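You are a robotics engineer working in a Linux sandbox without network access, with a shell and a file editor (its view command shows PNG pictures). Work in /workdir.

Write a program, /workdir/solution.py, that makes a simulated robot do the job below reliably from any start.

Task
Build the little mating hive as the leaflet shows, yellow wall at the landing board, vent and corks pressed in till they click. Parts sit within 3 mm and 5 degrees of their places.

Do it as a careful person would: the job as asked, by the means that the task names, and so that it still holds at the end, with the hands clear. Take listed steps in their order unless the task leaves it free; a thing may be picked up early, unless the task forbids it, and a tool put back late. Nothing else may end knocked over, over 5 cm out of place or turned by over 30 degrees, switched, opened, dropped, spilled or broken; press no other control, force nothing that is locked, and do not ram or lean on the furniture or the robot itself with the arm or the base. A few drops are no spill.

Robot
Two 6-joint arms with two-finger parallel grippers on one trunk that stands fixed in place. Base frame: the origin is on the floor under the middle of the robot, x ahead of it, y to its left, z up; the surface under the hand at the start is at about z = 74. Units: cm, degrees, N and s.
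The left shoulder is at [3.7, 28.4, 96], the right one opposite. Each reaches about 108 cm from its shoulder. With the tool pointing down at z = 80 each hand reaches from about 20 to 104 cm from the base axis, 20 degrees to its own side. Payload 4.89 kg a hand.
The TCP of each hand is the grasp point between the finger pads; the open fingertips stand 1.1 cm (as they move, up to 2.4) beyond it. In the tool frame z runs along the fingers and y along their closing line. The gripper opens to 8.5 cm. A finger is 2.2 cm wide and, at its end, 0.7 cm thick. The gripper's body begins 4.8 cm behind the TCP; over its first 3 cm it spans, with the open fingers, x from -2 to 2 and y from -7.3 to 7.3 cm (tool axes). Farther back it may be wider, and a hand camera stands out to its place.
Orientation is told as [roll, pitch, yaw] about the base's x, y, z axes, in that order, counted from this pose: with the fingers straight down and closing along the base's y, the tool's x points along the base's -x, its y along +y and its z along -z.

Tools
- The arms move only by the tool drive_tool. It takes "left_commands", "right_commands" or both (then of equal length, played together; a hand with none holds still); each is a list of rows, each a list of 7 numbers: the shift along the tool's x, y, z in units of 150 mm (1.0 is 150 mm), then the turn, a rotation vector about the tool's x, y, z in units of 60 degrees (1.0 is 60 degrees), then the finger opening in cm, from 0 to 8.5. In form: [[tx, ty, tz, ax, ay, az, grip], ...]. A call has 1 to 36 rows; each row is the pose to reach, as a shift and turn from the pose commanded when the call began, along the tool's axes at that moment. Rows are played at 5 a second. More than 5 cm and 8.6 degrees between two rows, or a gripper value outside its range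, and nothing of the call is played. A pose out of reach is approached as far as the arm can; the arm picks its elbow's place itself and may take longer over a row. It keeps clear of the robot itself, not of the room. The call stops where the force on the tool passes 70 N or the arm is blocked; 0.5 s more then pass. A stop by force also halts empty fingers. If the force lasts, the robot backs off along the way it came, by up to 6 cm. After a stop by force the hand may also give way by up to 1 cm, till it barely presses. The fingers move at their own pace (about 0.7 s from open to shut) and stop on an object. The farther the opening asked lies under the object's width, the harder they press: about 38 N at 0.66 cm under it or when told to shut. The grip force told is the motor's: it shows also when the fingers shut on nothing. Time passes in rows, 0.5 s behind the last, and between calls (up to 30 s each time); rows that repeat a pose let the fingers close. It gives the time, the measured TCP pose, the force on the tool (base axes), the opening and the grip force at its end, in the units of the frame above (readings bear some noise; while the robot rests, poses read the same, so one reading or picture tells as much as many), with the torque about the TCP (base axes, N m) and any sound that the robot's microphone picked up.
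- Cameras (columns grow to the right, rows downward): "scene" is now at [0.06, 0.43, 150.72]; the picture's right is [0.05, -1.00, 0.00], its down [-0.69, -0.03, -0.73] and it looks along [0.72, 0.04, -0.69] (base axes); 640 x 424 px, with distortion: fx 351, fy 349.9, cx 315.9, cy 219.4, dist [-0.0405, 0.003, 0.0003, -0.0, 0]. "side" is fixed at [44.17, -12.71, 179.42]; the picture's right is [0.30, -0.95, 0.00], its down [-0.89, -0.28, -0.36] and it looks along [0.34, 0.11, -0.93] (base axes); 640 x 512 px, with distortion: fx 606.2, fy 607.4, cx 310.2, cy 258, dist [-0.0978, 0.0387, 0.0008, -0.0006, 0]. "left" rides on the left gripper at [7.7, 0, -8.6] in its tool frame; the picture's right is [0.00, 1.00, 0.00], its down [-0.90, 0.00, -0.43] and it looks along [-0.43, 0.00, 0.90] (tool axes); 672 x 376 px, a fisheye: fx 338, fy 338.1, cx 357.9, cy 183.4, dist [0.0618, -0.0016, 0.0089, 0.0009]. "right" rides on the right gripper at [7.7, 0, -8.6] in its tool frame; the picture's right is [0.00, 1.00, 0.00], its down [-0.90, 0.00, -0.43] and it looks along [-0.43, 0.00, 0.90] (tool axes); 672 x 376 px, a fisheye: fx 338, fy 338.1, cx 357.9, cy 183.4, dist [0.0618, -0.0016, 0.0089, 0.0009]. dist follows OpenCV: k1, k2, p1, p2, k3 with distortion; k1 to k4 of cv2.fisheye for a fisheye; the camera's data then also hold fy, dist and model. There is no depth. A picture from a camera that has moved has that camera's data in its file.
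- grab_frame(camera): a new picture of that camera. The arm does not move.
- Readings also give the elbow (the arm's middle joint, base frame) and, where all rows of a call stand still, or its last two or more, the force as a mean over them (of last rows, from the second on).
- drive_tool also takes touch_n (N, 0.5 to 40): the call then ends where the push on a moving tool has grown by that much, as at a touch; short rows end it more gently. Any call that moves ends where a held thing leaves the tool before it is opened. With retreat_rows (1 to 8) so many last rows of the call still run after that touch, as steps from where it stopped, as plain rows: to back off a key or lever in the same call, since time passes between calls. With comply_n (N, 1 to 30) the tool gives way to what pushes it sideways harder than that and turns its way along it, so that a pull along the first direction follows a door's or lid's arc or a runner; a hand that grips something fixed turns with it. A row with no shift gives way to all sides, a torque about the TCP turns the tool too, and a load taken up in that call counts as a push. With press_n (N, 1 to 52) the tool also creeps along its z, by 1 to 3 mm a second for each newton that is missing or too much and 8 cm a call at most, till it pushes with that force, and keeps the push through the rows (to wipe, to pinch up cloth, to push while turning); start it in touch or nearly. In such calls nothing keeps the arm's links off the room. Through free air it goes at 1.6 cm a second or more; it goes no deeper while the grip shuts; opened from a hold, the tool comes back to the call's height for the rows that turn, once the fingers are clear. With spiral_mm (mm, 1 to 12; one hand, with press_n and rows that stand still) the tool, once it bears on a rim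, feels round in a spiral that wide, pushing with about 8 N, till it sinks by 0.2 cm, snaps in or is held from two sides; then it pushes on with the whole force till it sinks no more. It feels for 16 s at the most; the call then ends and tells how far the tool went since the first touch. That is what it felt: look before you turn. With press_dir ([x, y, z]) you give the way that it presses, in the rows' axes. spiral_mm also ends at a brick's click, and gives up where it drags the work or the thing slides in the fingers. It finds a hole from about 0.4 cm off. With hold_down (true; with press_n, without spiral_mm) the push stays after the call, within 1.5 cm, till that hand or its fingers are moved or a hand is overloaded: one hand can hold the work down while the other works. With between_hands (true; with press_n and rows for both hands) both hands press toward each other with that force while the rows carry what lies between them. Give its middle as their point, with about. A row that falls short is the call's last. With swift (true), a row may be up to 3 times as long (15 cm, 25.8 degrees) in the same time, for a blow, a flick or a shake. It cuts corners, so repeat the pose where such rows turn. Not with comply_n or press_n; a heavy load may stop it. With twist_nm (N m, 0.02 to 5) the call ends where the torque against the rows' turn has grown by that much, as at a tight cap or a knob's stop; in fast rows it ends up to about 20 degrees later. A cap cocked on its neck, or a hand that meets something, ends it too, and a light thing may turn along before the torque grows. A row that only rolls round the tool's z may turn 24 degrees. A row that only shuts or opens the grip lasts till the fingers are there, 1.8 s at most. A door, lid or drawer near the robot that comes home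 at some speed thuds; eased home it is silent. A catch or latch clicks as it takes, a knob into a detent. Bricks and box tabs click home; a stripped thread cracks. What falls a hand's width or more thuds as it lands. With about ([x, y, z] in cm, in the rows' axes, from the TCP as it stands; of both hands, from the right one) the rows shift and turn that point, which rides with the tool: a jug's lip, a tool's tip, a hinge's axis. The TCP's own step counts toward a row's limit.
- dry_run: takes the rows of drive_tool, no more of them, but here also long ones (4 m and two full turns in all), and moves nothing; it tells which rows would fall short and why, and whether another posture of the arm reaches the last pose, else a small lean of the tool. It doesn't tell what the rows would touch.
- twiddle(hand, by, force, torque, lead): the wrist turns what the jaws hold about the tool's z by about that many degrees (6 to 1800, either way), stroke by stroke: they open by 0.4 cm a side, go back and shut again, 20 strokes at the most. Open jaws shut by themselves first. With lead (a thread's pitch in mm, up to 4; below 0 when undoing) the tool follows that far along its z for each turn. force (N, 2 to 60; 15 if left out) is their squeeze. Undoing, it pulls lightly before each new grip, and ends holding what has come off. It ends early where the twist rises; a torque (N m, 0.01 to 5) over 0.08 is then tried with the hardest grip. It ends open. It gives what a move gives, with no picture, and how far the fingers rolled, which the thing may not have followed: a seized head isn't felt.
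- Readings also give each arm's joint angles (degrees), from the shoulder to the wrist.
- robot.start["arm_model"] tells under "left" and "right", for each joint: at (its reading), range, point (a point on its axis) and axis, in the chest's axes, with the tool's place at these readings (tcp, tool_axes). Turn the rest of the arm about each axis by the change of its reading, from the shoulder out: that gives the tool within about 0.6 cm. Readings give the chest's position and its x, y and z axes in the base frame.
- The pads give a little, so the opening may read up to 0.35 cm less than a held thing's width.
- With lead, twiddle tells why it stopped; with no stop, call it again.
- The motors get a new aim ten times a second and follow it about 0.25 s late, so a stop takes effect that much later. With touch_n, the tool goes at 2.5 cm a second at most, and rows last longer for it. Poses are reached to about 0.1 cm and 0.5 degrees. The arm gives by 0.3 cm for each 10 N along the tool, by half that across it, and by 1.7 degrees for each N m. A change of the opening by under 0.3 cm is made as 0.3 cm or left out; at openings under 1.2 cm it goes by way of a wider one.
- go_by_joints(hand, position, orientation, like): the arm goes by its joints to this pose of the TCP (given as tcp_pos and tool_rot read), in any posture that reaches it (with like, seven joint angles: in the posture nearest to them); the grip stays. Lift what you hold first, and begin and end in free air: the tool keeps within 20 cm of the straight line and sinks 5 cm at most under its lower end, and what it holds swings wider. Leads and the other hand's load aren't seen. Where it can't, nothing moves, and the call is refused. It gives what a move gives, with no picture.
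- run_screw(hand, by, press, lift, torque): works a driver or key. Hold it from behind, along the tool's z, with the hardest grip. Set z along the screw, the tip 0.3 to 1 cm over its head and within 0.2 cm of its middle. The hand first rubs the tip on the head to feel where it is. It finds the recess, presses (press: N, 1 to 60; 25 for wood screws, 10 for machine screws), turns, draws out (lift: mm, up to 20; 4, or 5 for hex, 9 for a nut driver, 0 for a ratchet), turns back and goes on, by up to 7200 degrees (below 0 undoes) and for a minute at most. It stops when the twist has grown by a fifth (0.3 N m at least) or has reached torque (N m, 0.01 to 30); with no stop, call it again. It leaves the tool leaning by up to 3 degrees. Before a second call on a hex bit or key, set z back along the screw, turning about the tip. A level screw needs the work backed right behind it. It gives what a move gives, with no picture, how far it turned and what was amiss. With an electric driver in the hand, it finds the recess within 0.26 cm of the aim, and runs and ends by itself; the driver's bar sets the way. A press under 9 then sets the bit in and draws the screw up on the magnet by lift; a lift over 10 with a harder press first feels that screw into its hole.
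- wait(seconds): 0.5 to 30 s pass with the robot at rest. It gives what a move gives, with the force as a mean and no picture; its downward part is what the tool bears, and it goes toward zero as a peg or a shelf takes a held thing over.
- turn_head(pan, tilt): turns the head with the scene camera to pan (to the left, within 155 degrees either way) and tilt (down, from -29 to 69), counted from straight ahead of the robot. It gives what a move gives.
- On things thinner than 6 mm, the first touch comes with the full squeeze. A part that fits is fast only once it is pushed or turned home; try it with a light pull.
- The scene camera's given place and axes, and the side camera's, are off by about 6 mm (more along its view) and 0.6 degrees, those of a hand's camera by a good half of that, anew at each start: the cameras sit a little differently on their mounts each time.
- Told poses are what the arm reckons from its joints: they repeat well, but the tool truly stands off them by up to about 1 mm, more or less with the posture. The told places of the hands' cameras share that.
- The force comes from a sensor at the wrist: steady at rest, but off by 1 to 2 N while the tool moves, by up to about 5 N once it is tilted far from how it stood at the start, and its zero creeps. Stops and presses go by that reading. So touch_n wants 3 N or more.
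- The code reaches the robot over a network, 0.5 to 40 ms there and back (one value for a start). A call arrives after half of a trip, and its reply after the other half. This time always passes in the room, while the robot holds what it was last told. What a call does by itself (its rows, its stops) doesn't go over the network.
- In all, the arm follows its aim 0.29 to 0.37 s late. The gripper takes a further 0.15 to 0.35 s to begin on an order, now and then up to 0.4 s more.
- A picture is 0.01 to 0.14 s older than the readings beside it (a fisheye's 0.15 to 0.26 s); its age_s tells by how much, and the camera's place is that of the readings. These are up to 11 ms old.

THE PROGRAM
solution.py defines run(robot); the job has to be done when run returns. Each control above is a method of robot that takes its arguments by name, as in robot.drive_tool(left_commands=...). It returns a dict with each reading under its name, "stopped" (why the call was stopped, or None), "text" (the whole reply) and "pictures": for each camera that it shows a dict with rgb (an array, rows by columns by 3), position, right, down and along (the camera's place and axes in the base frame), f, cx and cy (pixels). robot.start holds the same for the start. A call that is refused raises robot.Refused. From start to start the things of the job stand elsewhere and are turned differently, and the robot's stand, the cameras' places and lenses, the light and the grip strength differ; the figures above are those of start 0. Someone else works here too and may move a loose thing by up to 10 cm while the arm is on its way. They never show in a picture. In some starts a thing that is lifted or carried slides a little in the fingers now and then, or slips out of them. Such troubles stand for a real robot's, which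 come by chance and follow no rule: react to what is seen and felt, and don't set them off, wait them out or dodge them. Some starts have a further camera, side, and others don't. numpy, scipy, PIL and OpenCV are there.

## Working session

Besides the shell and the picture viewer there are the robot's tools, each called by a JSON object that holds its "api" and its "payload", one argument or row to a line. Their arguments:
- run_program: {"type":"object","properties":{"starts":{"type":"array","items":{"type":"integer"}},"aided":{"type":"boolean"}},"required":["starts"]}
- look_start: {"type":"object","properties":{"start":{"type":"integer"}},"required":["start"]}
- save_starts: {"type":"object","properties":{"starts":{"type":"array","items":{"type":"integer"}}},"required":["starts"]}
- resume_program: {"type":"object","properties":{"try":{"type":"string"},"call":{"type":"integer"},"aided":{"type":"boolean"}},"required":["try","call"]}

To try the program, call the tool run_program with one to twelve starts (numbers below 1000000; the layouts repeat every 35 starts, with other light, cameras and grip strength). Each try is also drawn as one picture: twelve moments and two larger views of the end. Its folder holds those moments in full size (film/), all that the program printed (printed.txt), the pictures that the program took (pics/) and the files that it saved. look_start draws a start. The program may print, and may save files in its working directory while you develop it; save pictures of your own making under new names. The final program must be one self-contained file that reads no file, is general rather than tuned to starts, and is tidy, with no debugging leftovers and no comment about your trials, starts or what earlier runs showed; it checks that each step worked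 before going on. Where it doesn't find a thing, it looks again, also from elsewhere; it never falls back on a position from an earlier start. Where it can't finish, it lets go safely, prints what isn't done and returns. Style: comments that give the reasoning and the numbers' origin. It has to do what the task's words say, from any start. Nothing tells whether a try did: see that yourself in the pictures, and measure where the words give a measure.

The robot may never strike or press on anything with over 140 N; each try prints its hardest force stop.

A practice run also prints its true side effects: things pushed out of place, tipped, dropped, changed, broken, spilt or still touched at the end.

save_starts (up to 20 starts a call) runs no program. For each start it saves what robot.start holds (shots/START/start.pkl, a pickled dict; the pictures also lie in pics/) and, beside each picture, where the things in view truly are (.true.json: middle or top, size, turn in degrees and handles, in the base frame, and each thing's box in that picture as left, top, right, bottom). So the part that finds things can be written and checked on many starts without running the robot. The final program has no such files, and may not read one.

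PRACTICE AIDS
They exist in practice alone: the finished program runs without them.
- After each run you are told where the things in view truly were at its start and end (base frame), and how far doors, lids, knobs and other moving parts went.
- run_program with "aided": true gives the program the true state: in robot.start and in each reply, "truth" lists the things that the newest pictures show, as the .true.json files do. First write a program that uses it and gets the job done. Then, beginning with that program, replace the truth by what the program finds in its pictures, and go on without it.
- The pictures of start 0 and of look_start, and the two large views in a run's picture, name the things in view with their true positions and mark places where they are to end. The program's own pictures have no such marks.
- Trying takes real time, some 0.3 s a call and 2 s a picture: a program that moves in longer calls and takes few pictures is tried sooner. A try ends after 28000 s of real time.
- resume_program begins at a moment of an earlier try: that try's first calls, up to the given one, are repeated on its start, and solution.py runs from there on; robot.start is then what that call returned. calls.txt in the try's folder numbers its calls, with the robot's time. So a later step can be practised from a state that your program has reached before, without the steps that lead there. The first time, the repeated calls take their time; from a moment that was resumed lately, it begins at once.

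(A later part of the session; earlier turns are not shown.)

```bash
cd /workdir; wc -l src/*; cat src/00_head.py src/10_geometry.py src/20_parts.py
```

```text
   16 src/00_head.py
  127 src/10_geometry.py
  135 src/20_parts.py
  183 src/30_arm.py
  152 src/40_vision.py
  167 src/50_finding.py
  126 src/60_bench.py
  233 src/70_planning.py
  486 src/80_job.py
 1625 total
"""Builds the mating hive of the leaflet with two arms and their hand cameras.

Units are cm, degrees and N.  A pose is a 4 x 4 matrix.
"""
import copy
import functools
import itertools
import re

import cv2
import numpy as np
from scipy.linalg import block_diag
from scipy.spatial import KDTree
from scipy.spatial.transform import Rotation

TABLE = 74.0                                # height of the table top, as the task gives it


# ---------------------------------------------------------------- geometry

def frame(x=0., y=0., z=0., yaw=0., pitch=0., roll=0.):
    pose = np.eye(4)
    if yaw or pitch or roll:
        pose[:3, :3] = Rotation.from_euler('xyz', [roll, pitch, yaw], degrees=True).as_matrix()
    pose[:3, 3] = x, y, z
    return pose


def screw(motion):
    """The pose that a shift and a rotation vector (six numbers) stand for."""
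    pose = np.eye(4)
    pose[:3, :3] = Rotation.from_rotvec(np.array(motion[3:], float), degrees=True).as_matrix()
    pose[:3, 3] = motion[:3]
    return pose


def between(first, second):
    """The shift and rotation vector that lead from one pose to another, in the first one's axes."""
    step = inverse(first) @ second
    return np.r_[step[:3, 3], Rotation.from_matrix(step[:3, :3]).as_rotvec(degrees=True)]


def inverse(pose):
    return np.linalg.inv(pose)


def carry(pose, points):
    return np.asarray(points, float) @ pose[:3, :3].T + pose[:3, 3]


def shifted(pose, shift):
    pose = pose.copy()
    pose[..., :3, 3] += shift
    return pose


def raised(pose, height):
    return shifted(pose, [0, 0, height])


def heading(pose):
    return np.degrees(np.arctan2(pose[..., 1, 0], pose[..., 0, 0]))


def wrap(angle):
    return (angle + 180) % 360 - 180


def norm(vectors):
    return np.linalg.norm(vectors, axis=-1)


def unit(vectors):
    return vectors / np.maximum(norm(vectors), 1e-9)[..., None]


def dot(first, second):
    return np.sum(first * second, axis=-1)


def box(x0, x1, y0, y1, z0, z1):
    return [[min(x0, x1), min(y0, y1), z0], [max(x0, x1), max(y0, y1), z1]]


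def mirrored(x0, x1, y0, y1, z0, z1, xs=(1, -1), ys=(1, -1)):
    return [box(a * x0, a * x1, b * y0, b * y1, z0, z1) for a in xs for b in ys]


def slab(half_x, half_y, z0, z1):
    return box(-half_x, half_x, -half_y, half_y, z0, z1)


def solids(pose, boxes):
    """Boxes of one body as rows of 15 numbers: middle, half sizes and axes, in the pose's parent frame."""
    boxes = np.asarray(boxes, float).reshape(-1, 2, 3)
    return np.hstack([carry(pose, boxes.mean(1)), (boxes[:, 1] - boxes[:, 0]) / 2,
                      np.tile(pose[:3, :3].T.ravel(), (len(boxes), 1))])


def joined(groups):
    return np.vstack([np.zeros((0, 15)), *groups])


def clearance(first, second, enough=3.0):
    """The least room between two sets of solids (separating axes; below 0 where they overlap)."""
    def spans(rows):
        return np.einsum('ni,nij->nj', rows[:, 3:6], abs(rows[:, 6:].reshape(-1, 3, 3)))

    apart = abs(first[:, None, :3] - second[None, :, :3]) - spans(first)[:, None] - spans(second)[None]
    i, j = np.nonzero(apart.max(2) < enough)
    if not len(i):
        return enough
    a, b = first[i], second[j]
    axes_a, axes_b = a[:, 6:].reshape(-1, 3, 3), b[:, 6:].reshape(-1, 3, 3)
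    crossed = np.cross(axes_a[:, :, None], axes_b[:, None]).reshape(-1, 9, 3)
    axes = np.concatenate([axes_a, axes_b, unit(crossed) * (norm(crossed) > 1e-3)[..., None]], 1)
    room = (abs(dot(axes, (a[:, :3] - b[:, :3])[:, None]))
            - dot(abs(axes @ axes_a.transpose(0, 2, 1)), a[:, None, 3:6])
            - dot(abs(axes @ axes_b.transpose(0, 2, 1)), b[:, None, 3:6]))
    room[norm(axes) < 0.5] = -np.inf
    return min(enough, room.max(1).min())


def depths(eye, ways, rows):
    """How far one gets from the eye along each way (unit vectors) before meeting one of the solids."""
    nearest = np.full(len(ways), 1e4)
    middles = rows[:, :3] - eye
    # Only the ways that meet a solid's bounding ball need the exact test.
    tangents = dot(middles, middles) - dot(rows[:, 3:6], rows[:, 3:6])
    way, row = np.nonzero(ways @ middles.T > np.where(tangents > 0, np.sqrt(abs(tangents)), -np.inf))
    axes = rows[:, 6:].reshape(-1, 3, 3)
    middle, half = np.einsum('nij,nj->ni', axes, middles)[row], rows[row, 3:6]
    speed = np.einsum('nij,nj->ni', axes[row], ways[way]) + 1e-9
    one, other = (middle - half) / speed, (middle + half) / speed
    enter, leave = np.minimum(one, other).max(1), np.maximum(one, other).min(1)
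    met = (enter < leave) & (leave > 0)
    np.minimum.at(nearest, way[met], enter[met])
    return nearest


def hidden(eye, points, rows):
    """Which points lie behind one of the solids, seen from the eye."""
    return depths(eye, unit(points - eye), rows) < norm(points - eye)


# ---------------------------------------------------------------- the parts
# All sizes were measured in the hand cameras' pictures.  A part's frame has its origin under
# the middle of its foot, x along its length and z up.  The floor's frame is the hive's: the
# landing board lies at -y and the feeder's rib at +x.

DECK, RIM, POST_TOP = 1.6, 11.2, 13.8       # tops of the floor plate, the walls and the posts
FRAME_NOTCHES, EXCLUDER_NOTCH = (-8.2, -5.0, -1.8, 1.4), 3.8
ENTRANCE = -3.4                             # x of the entrance, the gate and the vent's hole


class Shape:
    """Boxes and upright discs (x, y, radius, bottom, top), with round holes (x, y, radius, top).

    The edges are sampled once: each sample has a place, a direction and the normals of the two
    faces that meet in it.
    """

    def __init__(self, boxes=(), discs=(), holes=(), rounded=False, spacing=0.3):
        self.boxes = np.array(list(boxes) + [box(x - r, x + r, y - r, y + r, z0, z1) for x, y, r, z0, z1 in discs])
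        cores = [box(x - 0.7 * r, x + 0.7 * r, y - 0.7 * r, y + 0.7 * r, z0, z1) for x, y, r, z0, z1 in discs]
        self.opaque = np.array(list(boxes) + cores)
        self.discs, self.holes, self.round = discs, holes, not boxes
        self.low, self.high = self.boxes[:, 0].min(0), self.boxes[:, 1].max(0)
        samples = []
        for corners, way, ends in itertools.product(np.array(boxes, float), range(2 if rounded else 3),
                                                    itertools.product((0, 1), (0, 1))):
            axes = np.eye(3)[[way, (way + 1) % 3, (way + 2) % 3]]
            start = dot(axes, corners[[0, *ends]]) @ axes
            length = (corners[1] - corners[0])[way]
            for along in np.linspace(0, length, 2 * max(1, int(length / spacing)) + 1)[1::2]:
                samples.append([start + along * axes[0], axes[0], axes[1] * (2 * ends[0] - 1), axes[2] * (2 * ends[1] - 1)])
        rings = [(x, y, r, z, 1, up) for x, y, r, z0, z1 in discs for z, up in ((z0, -1), (z1, 1))]
        for x, y, r, z, outward, up in rings + [(*hole, -1, 1) for hole in holes]:
            for angle in np.linspace(0, 2 * np.pi, 48, endpoint=False):
                spoke = np.array([np.cos(angle), np.sin(angle), 0])
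                samples.append([[x, y, z] + r * spoke, [-spoke[1], spoke[0], 0], outward * spoke, [0, 0, up]])
        samples = np.array(samples, float)
        place, _, one, other = samples.transpose(1, 0, 2)
        # Where a neighbouring box carries a face on, there is no edge to see.
        self.edges = samples[~np.any([self.contains(place + 0.06 * side)
                                      for side in (one - other, other - one, one + other)], 0)]

    def contains(self, points):
        points = points[..., None, :]
        inside = ((points >= self.opaque[:, 0]) & (points <= self.opaque[:, 1])).all(-1).any(-1)
        for x, y, r, z0, z1 in self.discs:
            inside |= (norm(points[..., 0, :2] - [x, y]) < r) & (points[..., 0, 2] >= z0) & (points[..., 0, 2] <= z1)
        for x, y, r, _ in self.holes:
            inside &= norm(points[..., 0, :2] - [x, y]) > r
        return inside

    def plus(self, other, pose):
        """This shape with another one built in, which stands square to it."""
        both = copy.copy(self)
        both.boxes = np.vstack([self.boxes, np.sort(carry(pose, other.boxes), 1)])
        both.opaque = np.vstack([self.opaque, np.sort(carry(pose, other.opaque), 1)])
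        edges = other.edges @ pose[:3, :3].T
        edges[:, 0] += pose[:3, 3]
        both.edges = np.vstack([self.edges, edges])
        return both


def long_wall(front):
    """A long wall with notches for the frames and the excluder; the front one has entrance and rails."""
    cuts = [x + side * 0.91 for x in FRAME_NOTCHES for side in (-1, 1)] + [EXCLUDER_NOTCH - 0.36, EXCLUDER_NOTCH + 0.36]
    teeth = [box(x0, x1, -0.5, 0.5, 8.7, 9.6) for x0, x1 in np.reshape([-9.85, *cuts, 9.85], (-1, 2))]
    if not front:
        return teeth + [slab(9.85, 0.5, 0, 8.7)]
    return teeth + [slab(9.85, 0.5, 1.3, 8.7), box(-9.85, -5.3, -0.5, 0.5, 0, 1.3), box(-1.4, 9.85, -0.5, 0.5, 0, 1.3),
                    box(-6.5, -5.6, -1.3, -0.5, 0, 4.0), box(-1.2, -0.3, -1.3, -0.5, 0, 4.0)]


SHAPES = {
    'floor': Shape([slab(11.6, 6.8, 0.4, DECK), box(-7.6, 0.8, -9.8, -6.8, 0.4, DECK), box(4.4, 4.83, -4, 4, DECK, 2.4),
                    *mirrored(9.95, 11.6, 5.15, 6.8, DECK, POST_TOP), *mirrored(9.35, 9.95, 6.25, 6.8, DECK, POST_TOP),
                    *mirrored(11.05, 11.6, 4.55, 5.15, DECK, POST_TOP), *mirrored(9.35, 9.95, 4.55, 5.15, DECK, POST_TOP)],
                   holes=[(ENTRANCE, 0, 1.52, DECK)]),
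    'vent': Shape(discs=[(0, 0, 1.45, 0, 0.6), (0, 0, 2.0, 0.6, 0.9), (0, 0, 0.8, 0.9, 2.0)]),
    'end wall': Shape([slab(5.05, 0.5, 0, 9.6)]),
    'yellow wall': Shape(long_wall(True)),
    'white wall': Shape(long_wall(False)),
    'gate': Shape([slab(2.7, 0.2, 0, 5.6)], spacing=0.15),
    'feeder': Shape([*mirrored(-4.4, 4.4, 2.15, 2.4, 0, 8.8, xs=(1,)), *mirrored(4.15, 4.4, -2.15, 2.15, 0, 8.8, ys=(1,)),
                     slab(4.15, 0.5, 0.3, 9.4)], rounded=True),
    'excluder': Shape([slab(5.1, 0.3, 0, 8.6), slab(6.2, 0.3, 8.6, 9.5)]),
    'frame': Shape([slab(6.2, 0.85, 7.5, 8.4), *mirrored(4.2, 4.9, -0.8, 0.8, 0, 7.5, ys=(1,)), slab(4.2, 0.2, 0, 7.5)]),
    'crown board': Shape([slab(9.25, 6.2, 0, 0.7), *mirrored(9.25, 11.0, -4.45, 4.45, 0, 0.7, ys=(1,)), slab(0.8, 4.5, 0.7, 2.2)],
                         holes=[(-5, 0, 1.2, 0.7), (5, 0, 1.2, 0.7)]),
    'cork': Shape(discs=[(0, 0, 1.15, 0, 0.6), (0, 0, 1.5, 0.6, 2.0)]),
    'roof': Shape([slab(12.45, 7.65, 0, 3.8), slab(4.0, 0.85, 3.8, 5.8)]),
}

# The racks that hold the parts which cannot stand alone; a rack's bottom is the table.
RACKS = {
    'end wall': [slab(4.5, 1.6, -0.5, 2.0)], 'gate': [slab(3.7, 1.5, -0.4, 1.6)],
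    'yellow wall': [slab(9.3, 1.6, -0.5, 2.0)], 'white wall': [slab(9.3, 1.6, -0.5, 2.0)],
    'excluder': [*mirrored(5.3, 6.6, -2.0, 2.0, -0.7, 8.6, ys=(1,)), slab(5.3, 2.0, -0.7, -0.1)],
    'frame': [*mirrored(5.3, 6.6, -1.8, 1.8, -1.8, 7.5, ys=(1,)), slab(5.3, 1.8, -1.8, -1.0)],
}

# The leaflet's steps from 2 on: each part with its place in the hive.
STEPS = [('vent', frame(ENTRANCE, 0, DECK - 0.6)),
         ('end wall', frame(10.5, 0, DECK, 90)), ('end wall', frame(-10.5, 0, DECK, 90)),
         ('white wall', frame(0, 5.7, DECK)), ('yellow wall', frame(0, -5.7, DECK)),
         ('gate', frame(ENTRANCE, -6.45, DECK)), ('feeder', frame(7.4, 0, DECK, 90)),
         ('excluder', frame(EXCLUDER_NOTCH, 0, RIM - 9.5, 90)),
         *[('frame', frame(x, 0, RIM - 8.4, 90)) for x in FRAME_NOTCHES],
         ('crown board', frame(0, 0, RIM)), ('cork', frame(5, 0, RIM + 0.1)), ('cork', frame(-5, 0, RIM + 0.1)),
         ('roof', frame(0, 0, POST_TOP - 3.0))]

# The heights of a part's foot at which it may catch on its way down: post tops, rim, rails, notches, rib, holes.
ENTRIES = {
    'vent': (DECK,), 'end wall': (POST_TOP,), 'white wall': (POST_TOP,), 'yellow wall': (POST_TOP,),
    'gate': (DECK + 4.0,), 'feeder': (POST_TOP, RIM, 2.4), 'excluder': (RIM, RIM - 8.6), 'frame': (RIM, RIM - 7.5),
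    'crown board': (POST_TOP,), 'cork': (RIM + 0.7,), 'roof': (POST_TOP,),
}


class Part:
    """A part and where it is.  While an arm holds it, its pose is the one in that arm's tool frame."""

    def __init__(self, name, pose, shape=None, arm=None):
        self.name, self.pose, self.arm = name, pose, arm
        self.shape = shape or SHAPES[name]
        self.support = self.hits = 0.0      # the share and the number of its edge samples that the last fit found
        self.home = pose                    # where it stood before it was last taken
        self.grip, self.clicked = None, False

    def seen_from(self, view):
        return view.tool @ self.pose if self.arm else self.pose

    def solids(self):
        return solids(self.pose, self.shape.boxes)
```

```bash
cd /workdir; cat src/30_arm.py src/40_vision.py
```

```text
# ---------------------------------------------------------------- arm and hand

DOWN = np.diag([-1., 1., -1., 1.])          # the tool's axes with roll, pitch and yaw at zero
EYE = np.array([7.7, 0., -8.6])             # the hand camera in the tool frame
SHOULDER = np.array([6., 42., 96.])         # where the left arm's first two axes cross (arm_model)
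WRIST_TO_TCP, WRIST_LINK, WRIST_OFFSET = 24.2, 10.0, 12.7      # from arm_model
STRETCH = 80.0                              # upper arm and forearm make 81.7; the elbow keeps a bend
TWIST = 168.0                               # the last joint ends at 175


def tool(x, y, z, yaw=0., tilt=0.):
    """A tool pose.  A positive tilt points the fingers away from the camera's side."""
    return frame(x, y, z, yaw, -tilt) @ DOWN


def fingertip(gap):
    """How far the tips stand beyond the TCP: they swing on 5.9 cm links, from 2.4 shut to 1.1 open."""
    return np.sqrt(5.9 ** 2 - (gap / 2 - 0.5) ** 2) - 3.47


def finger_boxes(gap):
    """Pads, finger backs and links in the tool frame, measured in pictures of the other hand."""
    inner, tip = gap / 2, fingertip(gap)
    both = dict(xs=(1,), ys=(1, -1))
    return (mirrored(-1.1, 1.1, inner, inner + 0.65, tip - 3.75, tip, **both)
            + mirrored(-0.8, 0.8, inner + 0.65, inner + 1.25, tip - 3.75, tip - 0.65, **both)
            + mirrored(-1.35, 1.35, inner + 0.1, inner + 3.0, tip - 5.5, tip - 3.5, **both))


def hand_boxes(gap):
    """The whole hand: fingers, linkage, palm, body, the plug on one side and the camera on the other."""
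    return finger_boxes(gap) + [
        *mirrored(-1.9, 1.9, gap / 2, 6.0 + 0.15 * gap, -8.0, fingertip(gap) - 5.2, xs=(1,)),
        slab(2.0, 6.0 + 0.15 * gap, -10.0, -4.8), slab(3.8, 4.2, -24.0, -9.5),
        box(-5.6, -3.0, -2.0, 2.0, -12.0, -7.9), box(6.2, 9.9, -4.5, 4.5, -12.5, -8.0)]


def posture(side, poses):
    """Inverse kinematics as far as planning needs it, for one pose or many.

    Gives the distance that upper arm and forearm span, the last joint's angle, the middle of
    the wrist and the horizontal axis that the shoulder, elbow and first wrist joint share.
    """
    sign = 1 if side == 'left' else -1
    along = poses[..., :3, 2]
    wrist = poses[..., :3, 3] - WRIST_TO_TCP * along
    out = wrist - SHOULDER * [1, sign, 1]
    azimuth = np.arctan2(out[..., 1], out[..., 0]) + sign * np.arcsin(
        WRIST_OFFSET / np.maximum(norm(out[..., :2]), WRIST_OFFSET))
    axis = np.stack([-np.sin(azimuth), np.cos(azimuth), 0 * azimuth], -1)
    link = unit(np.cross(along, axis))
    stretch = norm(out - WRIST_LINK * link + sign * WRIST_OFFSET * axis)
    back = -poses[..., :3, 0]
    twist = np.degrees(np.arctan2(dot(back, np.cross(link, along)), dot(back, link)))
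    return stretch, twist, wrist - WRIST_LINK * link, sign * axis


def spare_reach(side, poses):
    """By how many cm the arm could reach farther; below 0 where a pose is out of its range."""
    stretch, twist, _, _ = posture(side, poses)
    return np.minimum(STRETCH - stretch, TWIST - abs(twist))


def arm_solids(side, pose, gap):
    """The hand and the wrist's housings (12 cm thick), which come low when the tool tilts outward."""
    _, _, wrist, axis = posture(side, pose)
    housing = frame(*wrist, yaw=np.degrees(np.arctan2(axis[1], axis[0])))
    return joined([solids(pose, hand_boxes(gap)), solids(housing, [box(-6, 18, -6, 6, -6, 6)])])


def blend(first, second, turn, count):
    """Poses along a straight line, turning about the vertical by the given angle on the way."""
    start, end = Rotation.from_matrix(first[:3, :3]), Rotation.from_matrix(second[:3, :3])
    rest = (start.inv() * Rotation.from_euler('z', -turn, degrees=True) * end).as_rotvec()
    share = np.linspace(0, 1, count + 1)[1:, None]
    poses = np.tile(np.eye(4), (count, 1, 1))
    poses[:, :3, :3] = (Rotation.from_euler('z', share * turn, degrees=True) * start
                        * Rotation.from_rotvec(share * rest)).as_matrix()
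    poses[:, :3, 3] = first[:3, 3] + share * (second[:3, 3] - first[:3, 3])
    return poses


def line(side, first, second, step=4.5):
    """Rows from one pose to another, turning the way round that the last joint allows."""
    def bearing(pose):
        _, twist, _, axis = posture(side, pose)
        forward = np.degrees(np.arctan2(axis[1], axis[0])) - (90 if side == 'left' else -90)
        return wrap(forward) + twist

    swing = (second @ inverse(first))[:3, :3]
    turn = np.degrees(np.arctan2(swing[1, 0] - swing[0, 1], swing[0, 0] + swing[1, 1]))
    turn += 360 * round((bearing(second) - bearing(first) - turn) / 360)
    lean = norm(between(frame(yaw=turn) @ first, second)[3:])
    count = max(norm(second[:3, 3] - first[:3, 3]) / step, np.hypot(turn, 1.5 * lean) / 7.5)
    return list(blend(first, second, turn, int(count) + 1))


class Trouble(Exception):
    """A step did not go as it should."""


class Arm:
    """One arm: keeps the pose it was told to take, as the rows of a call count from there."""

    def __init__(self, robot, side):
        self.robot, self.side = robot, side
        self.holding = 0.0                  # the width of what the fingers hold
        self.heard = set()
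        self.note(robot.start)
        self.aim = self.pose
        self.opening = min(8.5, self.gap)
        self.mount = np.zeros(6)            # how the camera sits off its told place
        self.cast = None                    # the table's hue in this camera

    def note(self, reply):
        roll, pitch, yaw = reply[self.side + '_tool_rot']
        self.pose = frame(*reply[self.side + '_tcp_pos'], yaw, pitch, roll) @ DOWN
        self.force = np.array(reply.get(self.side + '_mean force', reply[self.side + '_contact_force']), float)
        self.torque = np.array(reply[self.side + '_wrist_torque'], float)
        self.gap = reply[self.side + '_finger_gap']
        self.stopped = reply['stopped']
        self.heard.update(re.findall(r'\w+', ' '.join(re.findall(r'heard: (.*)', reply['text']))))

    def play(self, poses, opening=None, **options):
        """Runs through the poses.  True if nothing stopped the arm on the way."""
        if opening is not None:
            self.opening = float(np.clip(opening, 0, 8.5))
        while poses:
            rows = []
            for pose in poses[:36]:
                rows.append(between(self.aim, pose))
                if norm(rows[-1][3:]) > 130:                    # a rotation vector wraps at 180
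                    break
            commands = [[*map(float, row[:3] / 15), *map(float, row[3:] / 60), self.opening] for row in rows]
            try:
                self.note(self.robot.drive_tool(**{self.side + '_commands': commands}, **options))
            except self.robot.Refused as refusal:
                raise Trouble('a move of the %s arm was refused: %s' % (self.side, refusal)) from refusal
            ended = self.stopped or 'press_n' in options
            self.aim, poses = (self.pose, []) if ended else (poses[len(rows) - 1], poses[len(rows):])
            if self.holding and (self.gap < self.holding - 0.35 or 'left the tool' in (self.stopped or '')):
                self.holding = 0.0
                raise Trouble('the part slipped out of the %s hand' % self.side)
        return not self.stopped

    def move(self, pose, opening=None, step=4.5, rest=1, **options):
        return self.play(line(self.side, self.aim, pose, step) + [pose] * rest, opening, **options)

    def recount(self):
        """In free air the arm stands within 0.1 cm and 0.5 degrees of its aim.  If not, a stop has shifted the aim."""
        error = between(self.aim, self.pose)
        lost = norm(error[:3]) > 0.13 or norm(error[3:]) > 0.6
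        if lost:
            self.aim = self.pose
        return lost

    def sweep(self, poses, opening=None):
        """A move through free air, which nothing should stop."""
        if not self.play(poses, opening) or norm(between(poses[-1], self.pose)[:3]) > 2.5:
            raise Trouble('the %s arm did not arrive: %s' % (self.side, self.stopped))
        self.recount()

    def rise(self, height):
        goal = raised(self.aim, height)
        self.sweep(line(self.side, self.aim, goal, 2.0) + [goal] * 2)

    def line_up(self, pose):
        """A short, exact move in free air."""
        for _ in range(2):
            if not self.move(pose, step=2.0) or not self.recount():
                break

    def grasp(self, width):
        """Shuts the fingers.  True if they stop at that width; the pads give by up to 0.35 cm."""
        self.play([self.aim], 0)
        self.holding = self.gap if -0.4 < self.gap - width < 0.25 else 0.0
        return self.holding > 0

    def release(self, opening):
        self.holding = 0.0
        self.play([self.aim], opening)


# ---------------------------------------------------------------- pictures

class View:
    """One picture of a hand's fisheye camera, with the tool's pose at that moment."""

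    def __init__(self, arm, picture):
        self.arm, self.tool, self.gap, self.picture = arm, arm.pose, arm.gap, picture
        self.image = cv2.GaussianBlur(picture['rgb'].astype(np.float32), (0, 0), 0.6)
        self.told = frame(*picture['position'])
        axes = np.stack([picture['right'], picture['down'], picture['along']], 1)
        self.told[:3, :3] = Rotation.from_matrix(axes).as_matrix()

    def camera(self):
        return self.told @ screw(self.arm.mount)

    def pixels(self, points):
        """Projects points that are given in the camera's frame."""
        lens = self.picture
        radius = np.maximum(norm(points[..., :2]), 1e-9)
        angle = np.arctan2(radius, points[..., 2])
        scale = angle * np.polyval([*lens['dist'][::-1], 1], angle ** 2) / radius
        return points[..., :2] * scale[..., None] * [lens['f'], lens['fy']] + [lens['cx'], lens['cy']]

    def project(self, points):
        return self.pixels(carry(inverse(self.camera()), points))

    def inside(self, pixels, margin=6):
        return ((pixels > margin) & (pixels < np.array(self.image.shape[1::-1]) - 1 - margin)).all(-1)

    def hand(self):
        return solids(self.tool, hand_boxes(self.gap)[:-1])

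    def depth_map(self, rows):
        """For each pixel, the distance to the nearest of the solids, their outlines widened by a few pixels."""
        lens, (height, width) = self.picture, self.image.shape[:2]
        pixels = np.stack(np.meshgrid(np.arange(1, width, 3), np.arange(1, height, 3)), -1)
        flat = (pixels - [lens['cx'], lens['cy']]) / [lens['f'], lens['fy']]
        angle = norm(flat)
        for _ in range(5):
            angle = norm(flat) / np.polyval([*lens['dist'][::-1], 1], angle ** 2)
        rays = np.dstack([unit(flat) * np.sin(angle)[..., None], np.cos(angle)]).reshape(-1, 3)
        found = depths(self.camera()[:3, 3], rays @ self.camera()[:3, :3].T, rows).reshape(angle.shape)
        return cv2.resize(cv2.erode(found.astype(np.float32), np.ones((3, 3))), (width, height), interpolation=cv2.INTER_NEAREST)


def sample(image, pixels, method=cv2.INTER_LINEAR):
    return cv2.remap(image, pixels.astype(np.float32), None, method)


def visible_edges(view, part, others):
    """The edge samples of a part that the view shows, each with a weight."""
    pose, eye = part.seen_from(view), view.camera()[:3, 3]
    place, along, one, other = part.shape.edges.transpose(1, 0, 2)
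    to_eye = unit(carry(inverse(pose), eye) - place)
    facing = np.stack([dot(to_eye, one), dot(to_eye, other)])
    points = carry(pose, place)
    index = np.nonzero((facing.max(0) > 0.1) & (abs(dot(to_eye, along)) < 0.93) & view.inside(view.project(points)))[0]
    outside = carry(pose, place + 0.07 * (one + other))
    index = index[~hidden(eye, outside[index], joined([solids(pose, part.shape.opaque), others]))]
    # An outline shows better than a crease between two faces of one colour.
    return part.shape.edges[index], np.where(facing.min(0)[index] < 0, 1.0, 0.5)


def measure_edges(view, pose, edges, reach):
    """Looks across each edge sample for the nearest clear change of colour, up to reach pixels away.

    Gives the offsets found, their contrasts, the samples' places in the camera's frame and by how
    many pixels an offset changes for each cm that such a place moves.
    """
    relative = inverse(view.camera()) @ pose
    place = carry(relative, edges[:, 0] - 0.015 * (edges[:, 2] + edges[:, 3]))     # the edges are a little rounded
    along = edges[:, 1] @ relative[:3, :3].T
    across = unit(np.cross(place, along))
    pixel = view.pixels(place)
    tangent = unit(view.pixels(place + 0.01 * along) - pixel)
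    normal = tangent[:, ::-1] * [1, -1]
    slope = across * dot(view.pixels(place + 0.01 * across) - pixel, normal)[:, None] / 0.01
    steps = np.arange(-reach - 1, reach + 1.01, 0.5)
    track = pixel[:, None] + steps[:, None] * normal[:, None]
    profile = sum(sample(view.image, track + k * tangent[:, None], cv2.INTER_CUBIC) for k in (-1.5, 0, 1.5)) / 3
    change = np.sqrt(np.mean((profile[:, 2:] - profile[:, :-2]) ** 2, 2))
    before, here, after = change[:, :-2], change[:, 1:-1], change[:, 2:]
    peaks = np.where((here > before) & (here >= after), here, 0)
    best = (np.arange(len(pixel)), (peaks * np.exp(-(steps[2:-2] / reach) ** 2)).argmax(1))
    offset = steps[2:-2][best[1]] + np.clip(
        0.25 * (before - after)[best] / np.minimum((before - 2 * here + after)[best], -1e-6), -0.25, 0.25)
    return offset, peaks[best], place, slope


def doubt(*sizes, about=np.eye(4)):
    """How far off a pose may be: three shifts and three turns, along the axes of a frame within the part."""
    axes, lever = about[:3, :3], np.radians(np.cross(about[:3, 3], about[:3, :3].T).T)
    return np.block([[axes, lever], [0 * axes, axes]]) * sizes


STANDING = doubt(0.7, 0.7, 0.05, 0.05, 0.05, 5.0)
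EXACT = doubt(*[0.005] * 6)
MOUNT_DOUBT = doubt(0.3, 0.3, 0.3, 0.25, 0.25, 0.25)        # a camera on its mount, as the task gives it


def fit(views, doubts, scenery, arms=(), reaches=(6, 4, 2.5, 1.5), means=None):
    """Moves parts until their edges lie on the pictures' edges: robust least squares, coarse to fine.

    doubts maps each part to how far off its present pose (or the one in means) may be.  scenery(view, part)
    gives the solids that may hide it.  The camera mounts of the given arms are fitted along with the parts.
    """
    parts = list(doubts)
    starts = means or [part.pose for part in parts]
    spreads = block_diag(*doubts.values(), *[MOUNT_DOUBT] * len(arms))
    prior = inverse(spreads @ spreads.T)
    sights = []
    for view, (slot, part) in itertools.product(views, enumerate(parts)):
        if part.arm in (None, view.arm):
            edges, weights = visible_edges(view, part, scenery(view, part))
            if len(edges):
                sights.append((view, slot, edges, weights))
    if not sights:
        for part in parts:
            part.support = part.hits = 0.0
        return
    for reach in reaches:
        terms = []
        for view, slot, edges, weights in sights:
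            pose = parts[slot].seen_from(view)
            offset, contrast, place, slope = measure_edges(view, pose, edges, reach)
            own = slope @ (inverse(view.camera()) @ pose)[:3, :3]
            rows, columns = np.hstack([own, np.radians(np.cross(edges[:, 0], own))]), np.arange(6) + 6 * slot
            if view.arm in arms:
                rows = np.hstack([rows, -slope, -np.radians(np.cross(place, slope))])
                columns = np.r_[columns, np.arange(6) + 6 * (len(parts) + arms.index(view.arm))]
            terms.append((rows, columns, offset, weights * np.clip((contrast - 2) / 12, 0, 1)))
        moved = np.concatenate([between(start, part.pose) for start, part in zip(starts, parts)] + [arm.mount for arm in arms])
        step = np.zeros(len(prior))
        for _ in range(6):
            normal, pull = prior.copy(), -prior @ moved
            for rows, columns, offset, weight in terms:
                weighted = rows.T * weight / (1 + ((offset - rows @ step[columns]) / (0.3 * reach)) ** 2)
                normal[np.ix_(columns, columns)] += weighted @ rows
                pull[columns] += weighted @ offset
            step = np.linalg.solve(normal, pull)
        for part, motion in zip(parts, step.reshape(-1, 6)):
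            part.pose = part.pose @ screw(motion)
        for arm, motion in zip(arms, step.reshape(-1, 6)[len(parts):]):
            arm.mount = arm.mount + motion
    found, expected = np.zeros((2, len(parts)))
    for (_, slot, _, weights), (rows, columns, offset, weight) in zip(sights, terms):
        found[slot] += weight @ np.exp(-(offset - rows @ step[columns]) ** 2)
        expected[slot] += weights.sum()
    for part, hits, total in zip(parts, found, expected):
        part.support, part.hits = hits / (total + 10), hits             # a handful of samples proves nothing
```

```bash
cd /workdir; cat src/50_finding.py src/60_bench.py
```

```text
# ---------------------------------------------------------------- finding things

def pads(arm, gap):
    """The open pads as a part: those of their edges that stand out clearly in the arm's own camera."""
    inner, tip = gap / 2 - 0.045, fingertip(gap) + 0.055
    shape = Shape(mirrored(-1.1, 1.1, inner, inner + 0.69, tip - 3.85, tip, xs=(1,)), spacing=0.15)
    (x, y, z), way = shape.edges[:, 0].T, abs(shape.edges[:, 1]).argmax(1)
    inside = abs(y) < inner + 0.1
    shape.edges = shape.edges[(way == 2) & (z < tip - 0.45) & ((x < 0) == inside)
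                              | (way == 0) & (abs(x) < 0.6) & (z > tip - 0.1) & inside
                              | (way == 1) & (x > 0) & (z < tip - 1) & ~inside]
    return Part('pads', np.eye(4), shape, arm)


def slants(image, blur):
    """The direction of the colour change at each pixel as cosine and sine of twice its angle.

    Their length levels off at 1 for clear edges, so that no single strong edge outweighs the rest.
    """
    across, down = (cv2.Sobel(image, cv2.CV_32F, *order, scale=1 / 8) for order in ((1, 0), (0, 1)))
    parts = cv2.GaussianBlur(np.dstack([dot(across, across) - dot(down, down), 2 * dot(across, down)]), (0, 0), blur)
    return parts / (norm(parts) + 100)[..., None]


def contrasts(view, directions, poses, edges):
    """For each pose of a body, at how many of its edge samples the colour changes right across the edge."""
    relative = inverse(view.camera()) @ poses
    place = edges[:, 0] @ relative[:, :3, :3].transpose(0, 2, 1) + relative[:, None, :3, 3]
    pixel = view.pixels(place)
    tangent = unit(view.pixels(place + 0.01 * edges[:, 1] @ relative[:, :3, :3].transpose(0, 2, 1)) - pixel)
    seen = sample(directions, pixel)
    return -np.sum(seen[..., 0] * (tangent[..., 0] ** 2 - tangent[..., 1] ** 2) + seen[..., 1] * 2 * tangent.prod(-1), 1)


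def locate(views, part, spread, scenery):
    """Like fit, for one part that may be farther off than its edges lie apart: tries many poses first."""
    motions = np.random.default_rng(0).uniform(-1, 1, (4000, 6)) @ spread.T
    poses = np.tile(np.eye(4), (len(motions), 1, 1))
    poses[:, :3, :3], poses[:, :3, 3] = Rotation.from_rotvec(motions[:, 3:], degrees=True).as_matrix(), motions[:, :3]
    scores = np.zeros(len(poses))
    for view in views:
        edges, _ = visible_edges(view, part, scenery(view, part))
        if len(edges):
            stride = 1 + len(edges) * len(views) // 200
            scores += stride * contrasts(view, slants(view.image, 1.5), part.seen_from(view) @ poses, edges[::stride])
    start, results = part.pose, []
    for pose in [np.eye(4), *poses[np.argsort(-scores)[:4]]]:
        part.pose = start @ pose
        fit(views, {part: spread}, scenery, means=[start])
        results.append((part.support, part.hits, part.pose))
    part.support, part.hits, part.pose = max(results, key=lambda result: result[0] * result[1])


def find_mount(arm, views):
    """Finds how the camera sits on its mount from where its own fingers show.

    The fingers stand still in all pictures, so the mean picture shows them against a blur.
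    """
    fingers, steps = pads(arm, views[0].gap), np.arange(-1.1, 1.11, 0.1)
    shifts = np.array(list(itertools.product(steps, repeat=3)))
    poses = shifted(np.tile(views[0].tool, (len(shifts), 1, 1)), -shifts @ views[0].told[:3, :3].T)
    arm.mount = np.zeros(6)
    scores = contrasts(views[0], slants(np.mean([view.image for view in views], 0), 1.0), poses, fingers.shape.edges)
    arm.mount[:3] = shifts[scores.argmax()]
    fit(views, {fingers: EXACT}, lambda view, part: joined([]), [arm], reaches=(3, 2, 1.5))
    return fingers


# Ranges of log(red / green) and log(green / blue), both counted from the table's, and of brightness.
COLOURS = {
    'table': ((-0.08, 0.2), (-0.1, 0.2), (40, 145)), 'pale': ((-0.5, -0.07), (-0.5, 0.1), (110, 255)),
    'yellow': ((-0.45, 0.05), (0.18, 2.0), (90, 255)), 'green': ((-1.3, -0.5), (-0.25, 0.4), (30, 255)),
    'blue': ((-1.2, -0.35), (-1.2, -0.5), (30, 255)),
}
PAINT = {'yellow wall': 'yellow', 'excluder': 'green', 'vent': 'blue'}      # all other parts are pale on top
CELL = 0.3                                  # a chart's cell


def hues(image):
    return -np.diff(np.log(image + 8), axis=-1)


def find_cast(views):
    """The table's hue in a camera: it is the brown that fills most of a picture from above."""
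    pixels = np.vstack([view.image[::4, ::4].reshape(-1, 3) for view in views])
    brown = ((hues(pixels) > 0.15) & (hues(pixels) < 0.7)).all(1) & (pixels.mean(1) < 140)
    return np.median(hues(pixels[brown]), 0)


def likeness(image, colour, cast):
    """1 where a pixel has the colour, fading to 0 just outside its ranges."""
    values = *np.moveaxis(hues(image) - cast, -1, 0), image.mean(-1)
    beyond = [np.maximum(low - value, value - high) / soft
              for value, (low, high), soft in zip(values, COLOURS[colour], (0.06, 0.15, 30))]
    return np.clip(1 - np.max(beyond, 0), 0, 1)


class Chart:
    """What some views show on level planes.  What truly lies in a plane shows alike in all of them."""

    def __init__(self, views, low, high, covers):
        self.views = views
        self.cells = np.stack(np.meshgrid(*(np.arange(a, b, CELL) for a, b in zip(low, high))), -1)
        self.depth_maps = [view.depth_map(covers(view)) for view in views]
        self.layers = {}

    def projections(self, height):
        """Each view's picture laid onto the plane, with a weight that prefers near, steep views."""
        points = np.dstack([self.cells, np.full(self.cells.shape[:2], height)])
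        for view, depth_map in zip(self.views, self.depth_maps):
            pixels, sight = view.project(points), view.camera()[:3, 3] - points
            clear = view.inside(pixels) & (sample(depth_map, pixels, cv2.INTER_NEAREST) > norm(sight) - 0.4)
            weight = clear * np.clip(unit(sight)[..., 2] * 25 / norm(sight), 0, 1) ** 2
            yield view, sample(cv2.GaussianBlur(view.image, (0, 0), 0.8), pixels), weight.astype(np.float32)

    def layer(self, height, colour):
        """Edge directions (two channels) and the colour's likeness in one plane."""
        key = round(height, 1), colour
        if key not in self.layers:
            total, weights = 0, 0.02
            for view, image, weight in self.projections(height):
                total = total + np.dstack([slants(image, 0.6), likeness(image, colour, view.arm.cast)]) * weight[..., None]
                weights = weights + weight
            self.layers[key] = np.ascontiguousarray(np.moveaxis(total, -1, 0) / weights, np.float32)
        return self.layers[key]

    def candidates(self, shape, colour, rest):
        """Scores and poses at which a shape's upper faces fit, best first.  rest is its pose at x = y = yaw = 0."""
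        place = carry(rest, shape.edges[:, 0])
        along, one, other = (shape.edges[:, k] @ rest[:3, :3].T for k in (1, 2, 3))
        upper = np.nonzero((np.maximum(one[:, 2], other[:, 2]) > 0.9)
                           & ~hidden(np.array([0, 0, 1e3]), place + 0.07 * (one + other), solids(rest, shape.opaque)))[0]
        upper = upper[np.unique(np.linspace(0, len(upper) - 1, 70).astype(int))]
        place, along, outward = place[upper], along[upper], (one + other)[upper]
        radius = norm(place[:, :2]).max()
        border = int((radius + 2) / CELL) + 2
        layers = {z: np.pad(self.layer(z, tint), ((0, 0), (border, border), (border, border)))
                  for z, tint in [(z, colour) for z in np.unique(place[:, 2].round(1))] + [(TABLE, 'table')]}
        rows, columns = self.cells.shape[:2]

        def window(point, channel):
            column, row = np.round(point[:2] / CELL).astype(int) + border
            return layers[point[2].round(1)][channel, row:row + rows, column:column + columns]

        # Much looks like a small part; the true one has the table round it.
        ring = [carry(frame(z=TABLE, yaw=angle), [radius + 1.5, 0, 0]) for angle in range(0, 360, 20)]
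        apart = 0.3 + 0.7 * np.mean([window(point, 2) for point in ring], 0) if radius < 4 else 1
        found = []
        # Neighbouring yaws move the part's far end by two cells; a round part needs one yaw.
        yaws = 1 if shape.round and rest[2, 2] > 0.9 else max(72, int(np.pi * radius / CELL))
        for yaw in np.linspace(0, 360, yaws, endpoint=False):
            turn = frame(yaw=yaw)
            edge, tint = np.zeros((2, rows, columns), np.float32)
            for point, way, out in zip(carry(turn, place), carry(turn, along), carry(turn, outward)):
                cv2.scaleAdd(window(point, 0), way[1] ** 2 - way[0] ** 2, edge, edge)
                cv2.scaleAdd(window(point, 1), -2 * way[0] * way[1], edge, edge)
                tint += window(point - out * [0.25, 0.25, 0], 2)
            score = apart * edge * tint / len(place) ** 2
            peaks = np.argwhere((score == cv2.dilate(score, np.ones((5, 5)))) & (score > 0.4 * score.max()) & (score > 0.03))
            found += [(score[row, column], *self.cells[row, column], yaw) for row, column in peaks]
        tried = []
        for score, x, y, yaw in sorted(found, reverse=True)[:3000]:
            if all(np.hypot(x - a, y - b) > 1.5 or abs(wrap(yaw - c)) > 25 for a, b, c in tried):
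                tried.append((x, y, yaw))
                yield score, frame(x, y, 0, yaw) @ rest


# ---------------------------------------------------------------- what stands on the table

# The leaflet's parts, those first that are hardest to mistake for another.
BILL = ['roof', 'floor', 'crown board', 'feeder', 'yellow wall', 'excluder', *['frame'] * 4, 'white wall',
        'end wall', 'end wall', 'gate', 'vent', 'cork', 'cork']
AREA = (45, -70), (112, 85)                 # the part of the room that the hands can work in


def rest_pose(name):
    return frame(z=TABLE - (RACKS[name][0][0][2] if name in RACKS else 0))


def resting_poses(name):
    """The ways in which a part may come to rest on the bare table."""
    return [frame(z=TABLE)]


class Bench:
    """The parts, their racks and whatever else is in the way."""

    def __init__(self):
        self.parts, self.racks = [], {}
        self.foreign = joined([])
        self.margins = np.full((1, 1), np.inf)      # how far each cell of the area lies inside the table's edge

    def named(self, name):
        return [part for part in self.parts if part.name == name]

    def standing(self, but=(), core=False):
        """The solids of the racks and of the parts that no hand holds."""
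        return joined([solids(part.pose, part.shape.opaque if core else part.shape.boxes)
                       for part in self.parts if not part.arm and part not in but] + list(self.racks.values()))

    def obstacles(self, but=()):
        top = solids(np.eye(4), [[[*AREA[0], TABLE - 5], [*AREA[1], TABLE]]])
        return joined([self.standing(but), self.foreign, top])

    def covers(self, view, but=()):
        return joined([view.hand()] + [solids(part.seen_from(view), part.shape.opaque)
                                       for part in self.parts if part.arm is view.arm and part not in but])

    def scenery(self, view, part):
        """What may hide a part in a view."""
        if part.name == 'pads':
            return joined([])
        return joined([self.covers(view, [part]), self.standing([part], core=True)])

    def chart(self, views, area=AREA, but=()):
        return Chart(views, *area, lambda view: joined([self.covers(view), self.standing(but, core=True)]))

    def find(self, name, shape, chart, rest, but=()):
        """The best place for such a part that no known part takes, or None if nothing looks like it."""
        taken = self.standing(but, core=True)

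        def scenery(view, part):
            rack = solids(part.pose, RACKS[name] if rest[2, 2] > 0.9 and rest[2, 3] > TABLE else [])
            return joined([self.covers(view), taken, rack])

        vacant = (found for found in chart.candidates(shape, PAINT.get(name, 'pale'), rest)
                  if self.room(found[1][:2, 3]) > 1 and clearance(solids(found[1], shape.opaque), taken) > -0.3)
        merits = {}
        for score, pose in itertools.islice(vacant, 16):
            part = Part(name, pose, shape)
            fit(chart.views, {part: STANDING}, scenery)
            LOG.append('%d/%d/%d'%(100*score,100*part.support,part.hits))
            # Half of a long wall's upper edges are those of its notches, which show little contrast.
            if score * part.support > (0.1 if name in ('yellow wall', 'white wall') else 0.22):
                merits[part] = score * part.support * part.hits ** 0.5
        best = max(merits, key=merits.get, default=None)
        if best:
            locate(chart.views, best, STANDING, scenery)
        return best if best and best.support > 0.4 else None

    def missing(self):
        return [name for index, name in enumerate(BILL) if BILL[:index].count(name) >= len(self.named(name))]

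    def take_stock(self, views, fingers):
        """Finds the parts that are still missing, and fits all parts and the cameras' mounts together.

        Large parts come first: they tell the mounts' turn and what is hidden, which sharpens the chart for the rest.
        """
        for wanted in (BILL[:4], BILL[:13], BILL):
            chart = self.chart(views)
            for name in filter(wanted.__contains__, self.missing()):
                LOG.append('\n'+name)
                part = self.find(name, SHAPES[name], chart, rest_pose(name))
                if part:
                    self.parts.append(part)
                    if name in RACKS:
                        self.racks[part] = solids(part.pose, RACKS[name])
            doubts = {**{part: STANDING for part in self.parts}, **{part: EXACT for part in fingers}}
            fit(views, doubts, self.scenery, [part.arm for part in fingers], reaches=(5, 3, 2, 1.5, 1.5))
            for part in self.parts:
                part.pose = part.home = frame(*part.pose[:2, 3], yaw=heading(part.pose)) @ rest_pose(part.name)
            self.map_table(self.chart(views))

    def map_table(self, chart):
        """Maps the table, and what stands on it that is no known part."""
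        votes, sights = 0, 0
        for view, image, weight in chart.projections(TABLE):
            votes, sights = votes + weight * likeness(image, 'table', view.arm.cast), sights + weight
        seen, share = sights > 0.02, votes / (sights + 1e-6)
        # The table is the convex outline of the largest patch that the views agree on and of the parts.
        agreed = cv2.morphologyEx(np.uint8(seen & (share > 0.6)), cv2.MORPH_OPEN, np.ones((5, 5)))
        patch = max(cv2.findContours(agreed, cv2.RETR_EXTERNAL, cv2.CHAIN_APPROX_SIMPLE)[0], key=cv2.contourArea)[:, 0]
        corners = [carry(part.pose, list(itertools.product(*zip(part.shape.low, part.shape.high)))) for part in self.parts]
        outline = np.vstack([patch, *[(points[:, :2] - AREA[0]) / CELL for points in corners]])
        table = cv2.fillConvexPoly(np.zeros_like(agreed), cv2.convexHull(outline.astype(np.int32)), 1)
        strange = cv2.morphologyEx(np.uint8(seen & (share < 0.15)) & table, cv2.MORPH_OPEN, np.ones((5, 5)))
        self.margins = cv2.distanceTransform(table, cv2.DIST_L2, 5) * CELL
        # Each foreign thing counts as twice as tall as it is wide, up to the leaflets' 28 cm, in strips 3 cm wide.
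        count, labels, stats, _ = cv2.connectedComponentsWithStats(strange)
        blocks = []
        for label, row in itertools.product(range(1, count), range(0, len(labels), 10)):
            cells = chart.cells[row:row + 10][labels[row:row + 10] == label]
            height = min(28, 2 * CELL * np.sqrt(stats[label, cv2.CC_STAT_AREA]))
            if len(cells):
                blocks.append([[*cells.min(0), TABLE], [*cells.max(0), TABLE + height]])
        self.foreign = solids(np.eye(4), blocks)

    def room(self, points):
        """How far points lie inside the table's edge."""
        cell = np.clip((np.asarray(points)[..., :2] - AREA[0]) / CELL, 0, np.array(self.margins.shape[::-1]) - 1).astype(int)
        return self.margins[cell[..., 1], cell[..., 0]]
```

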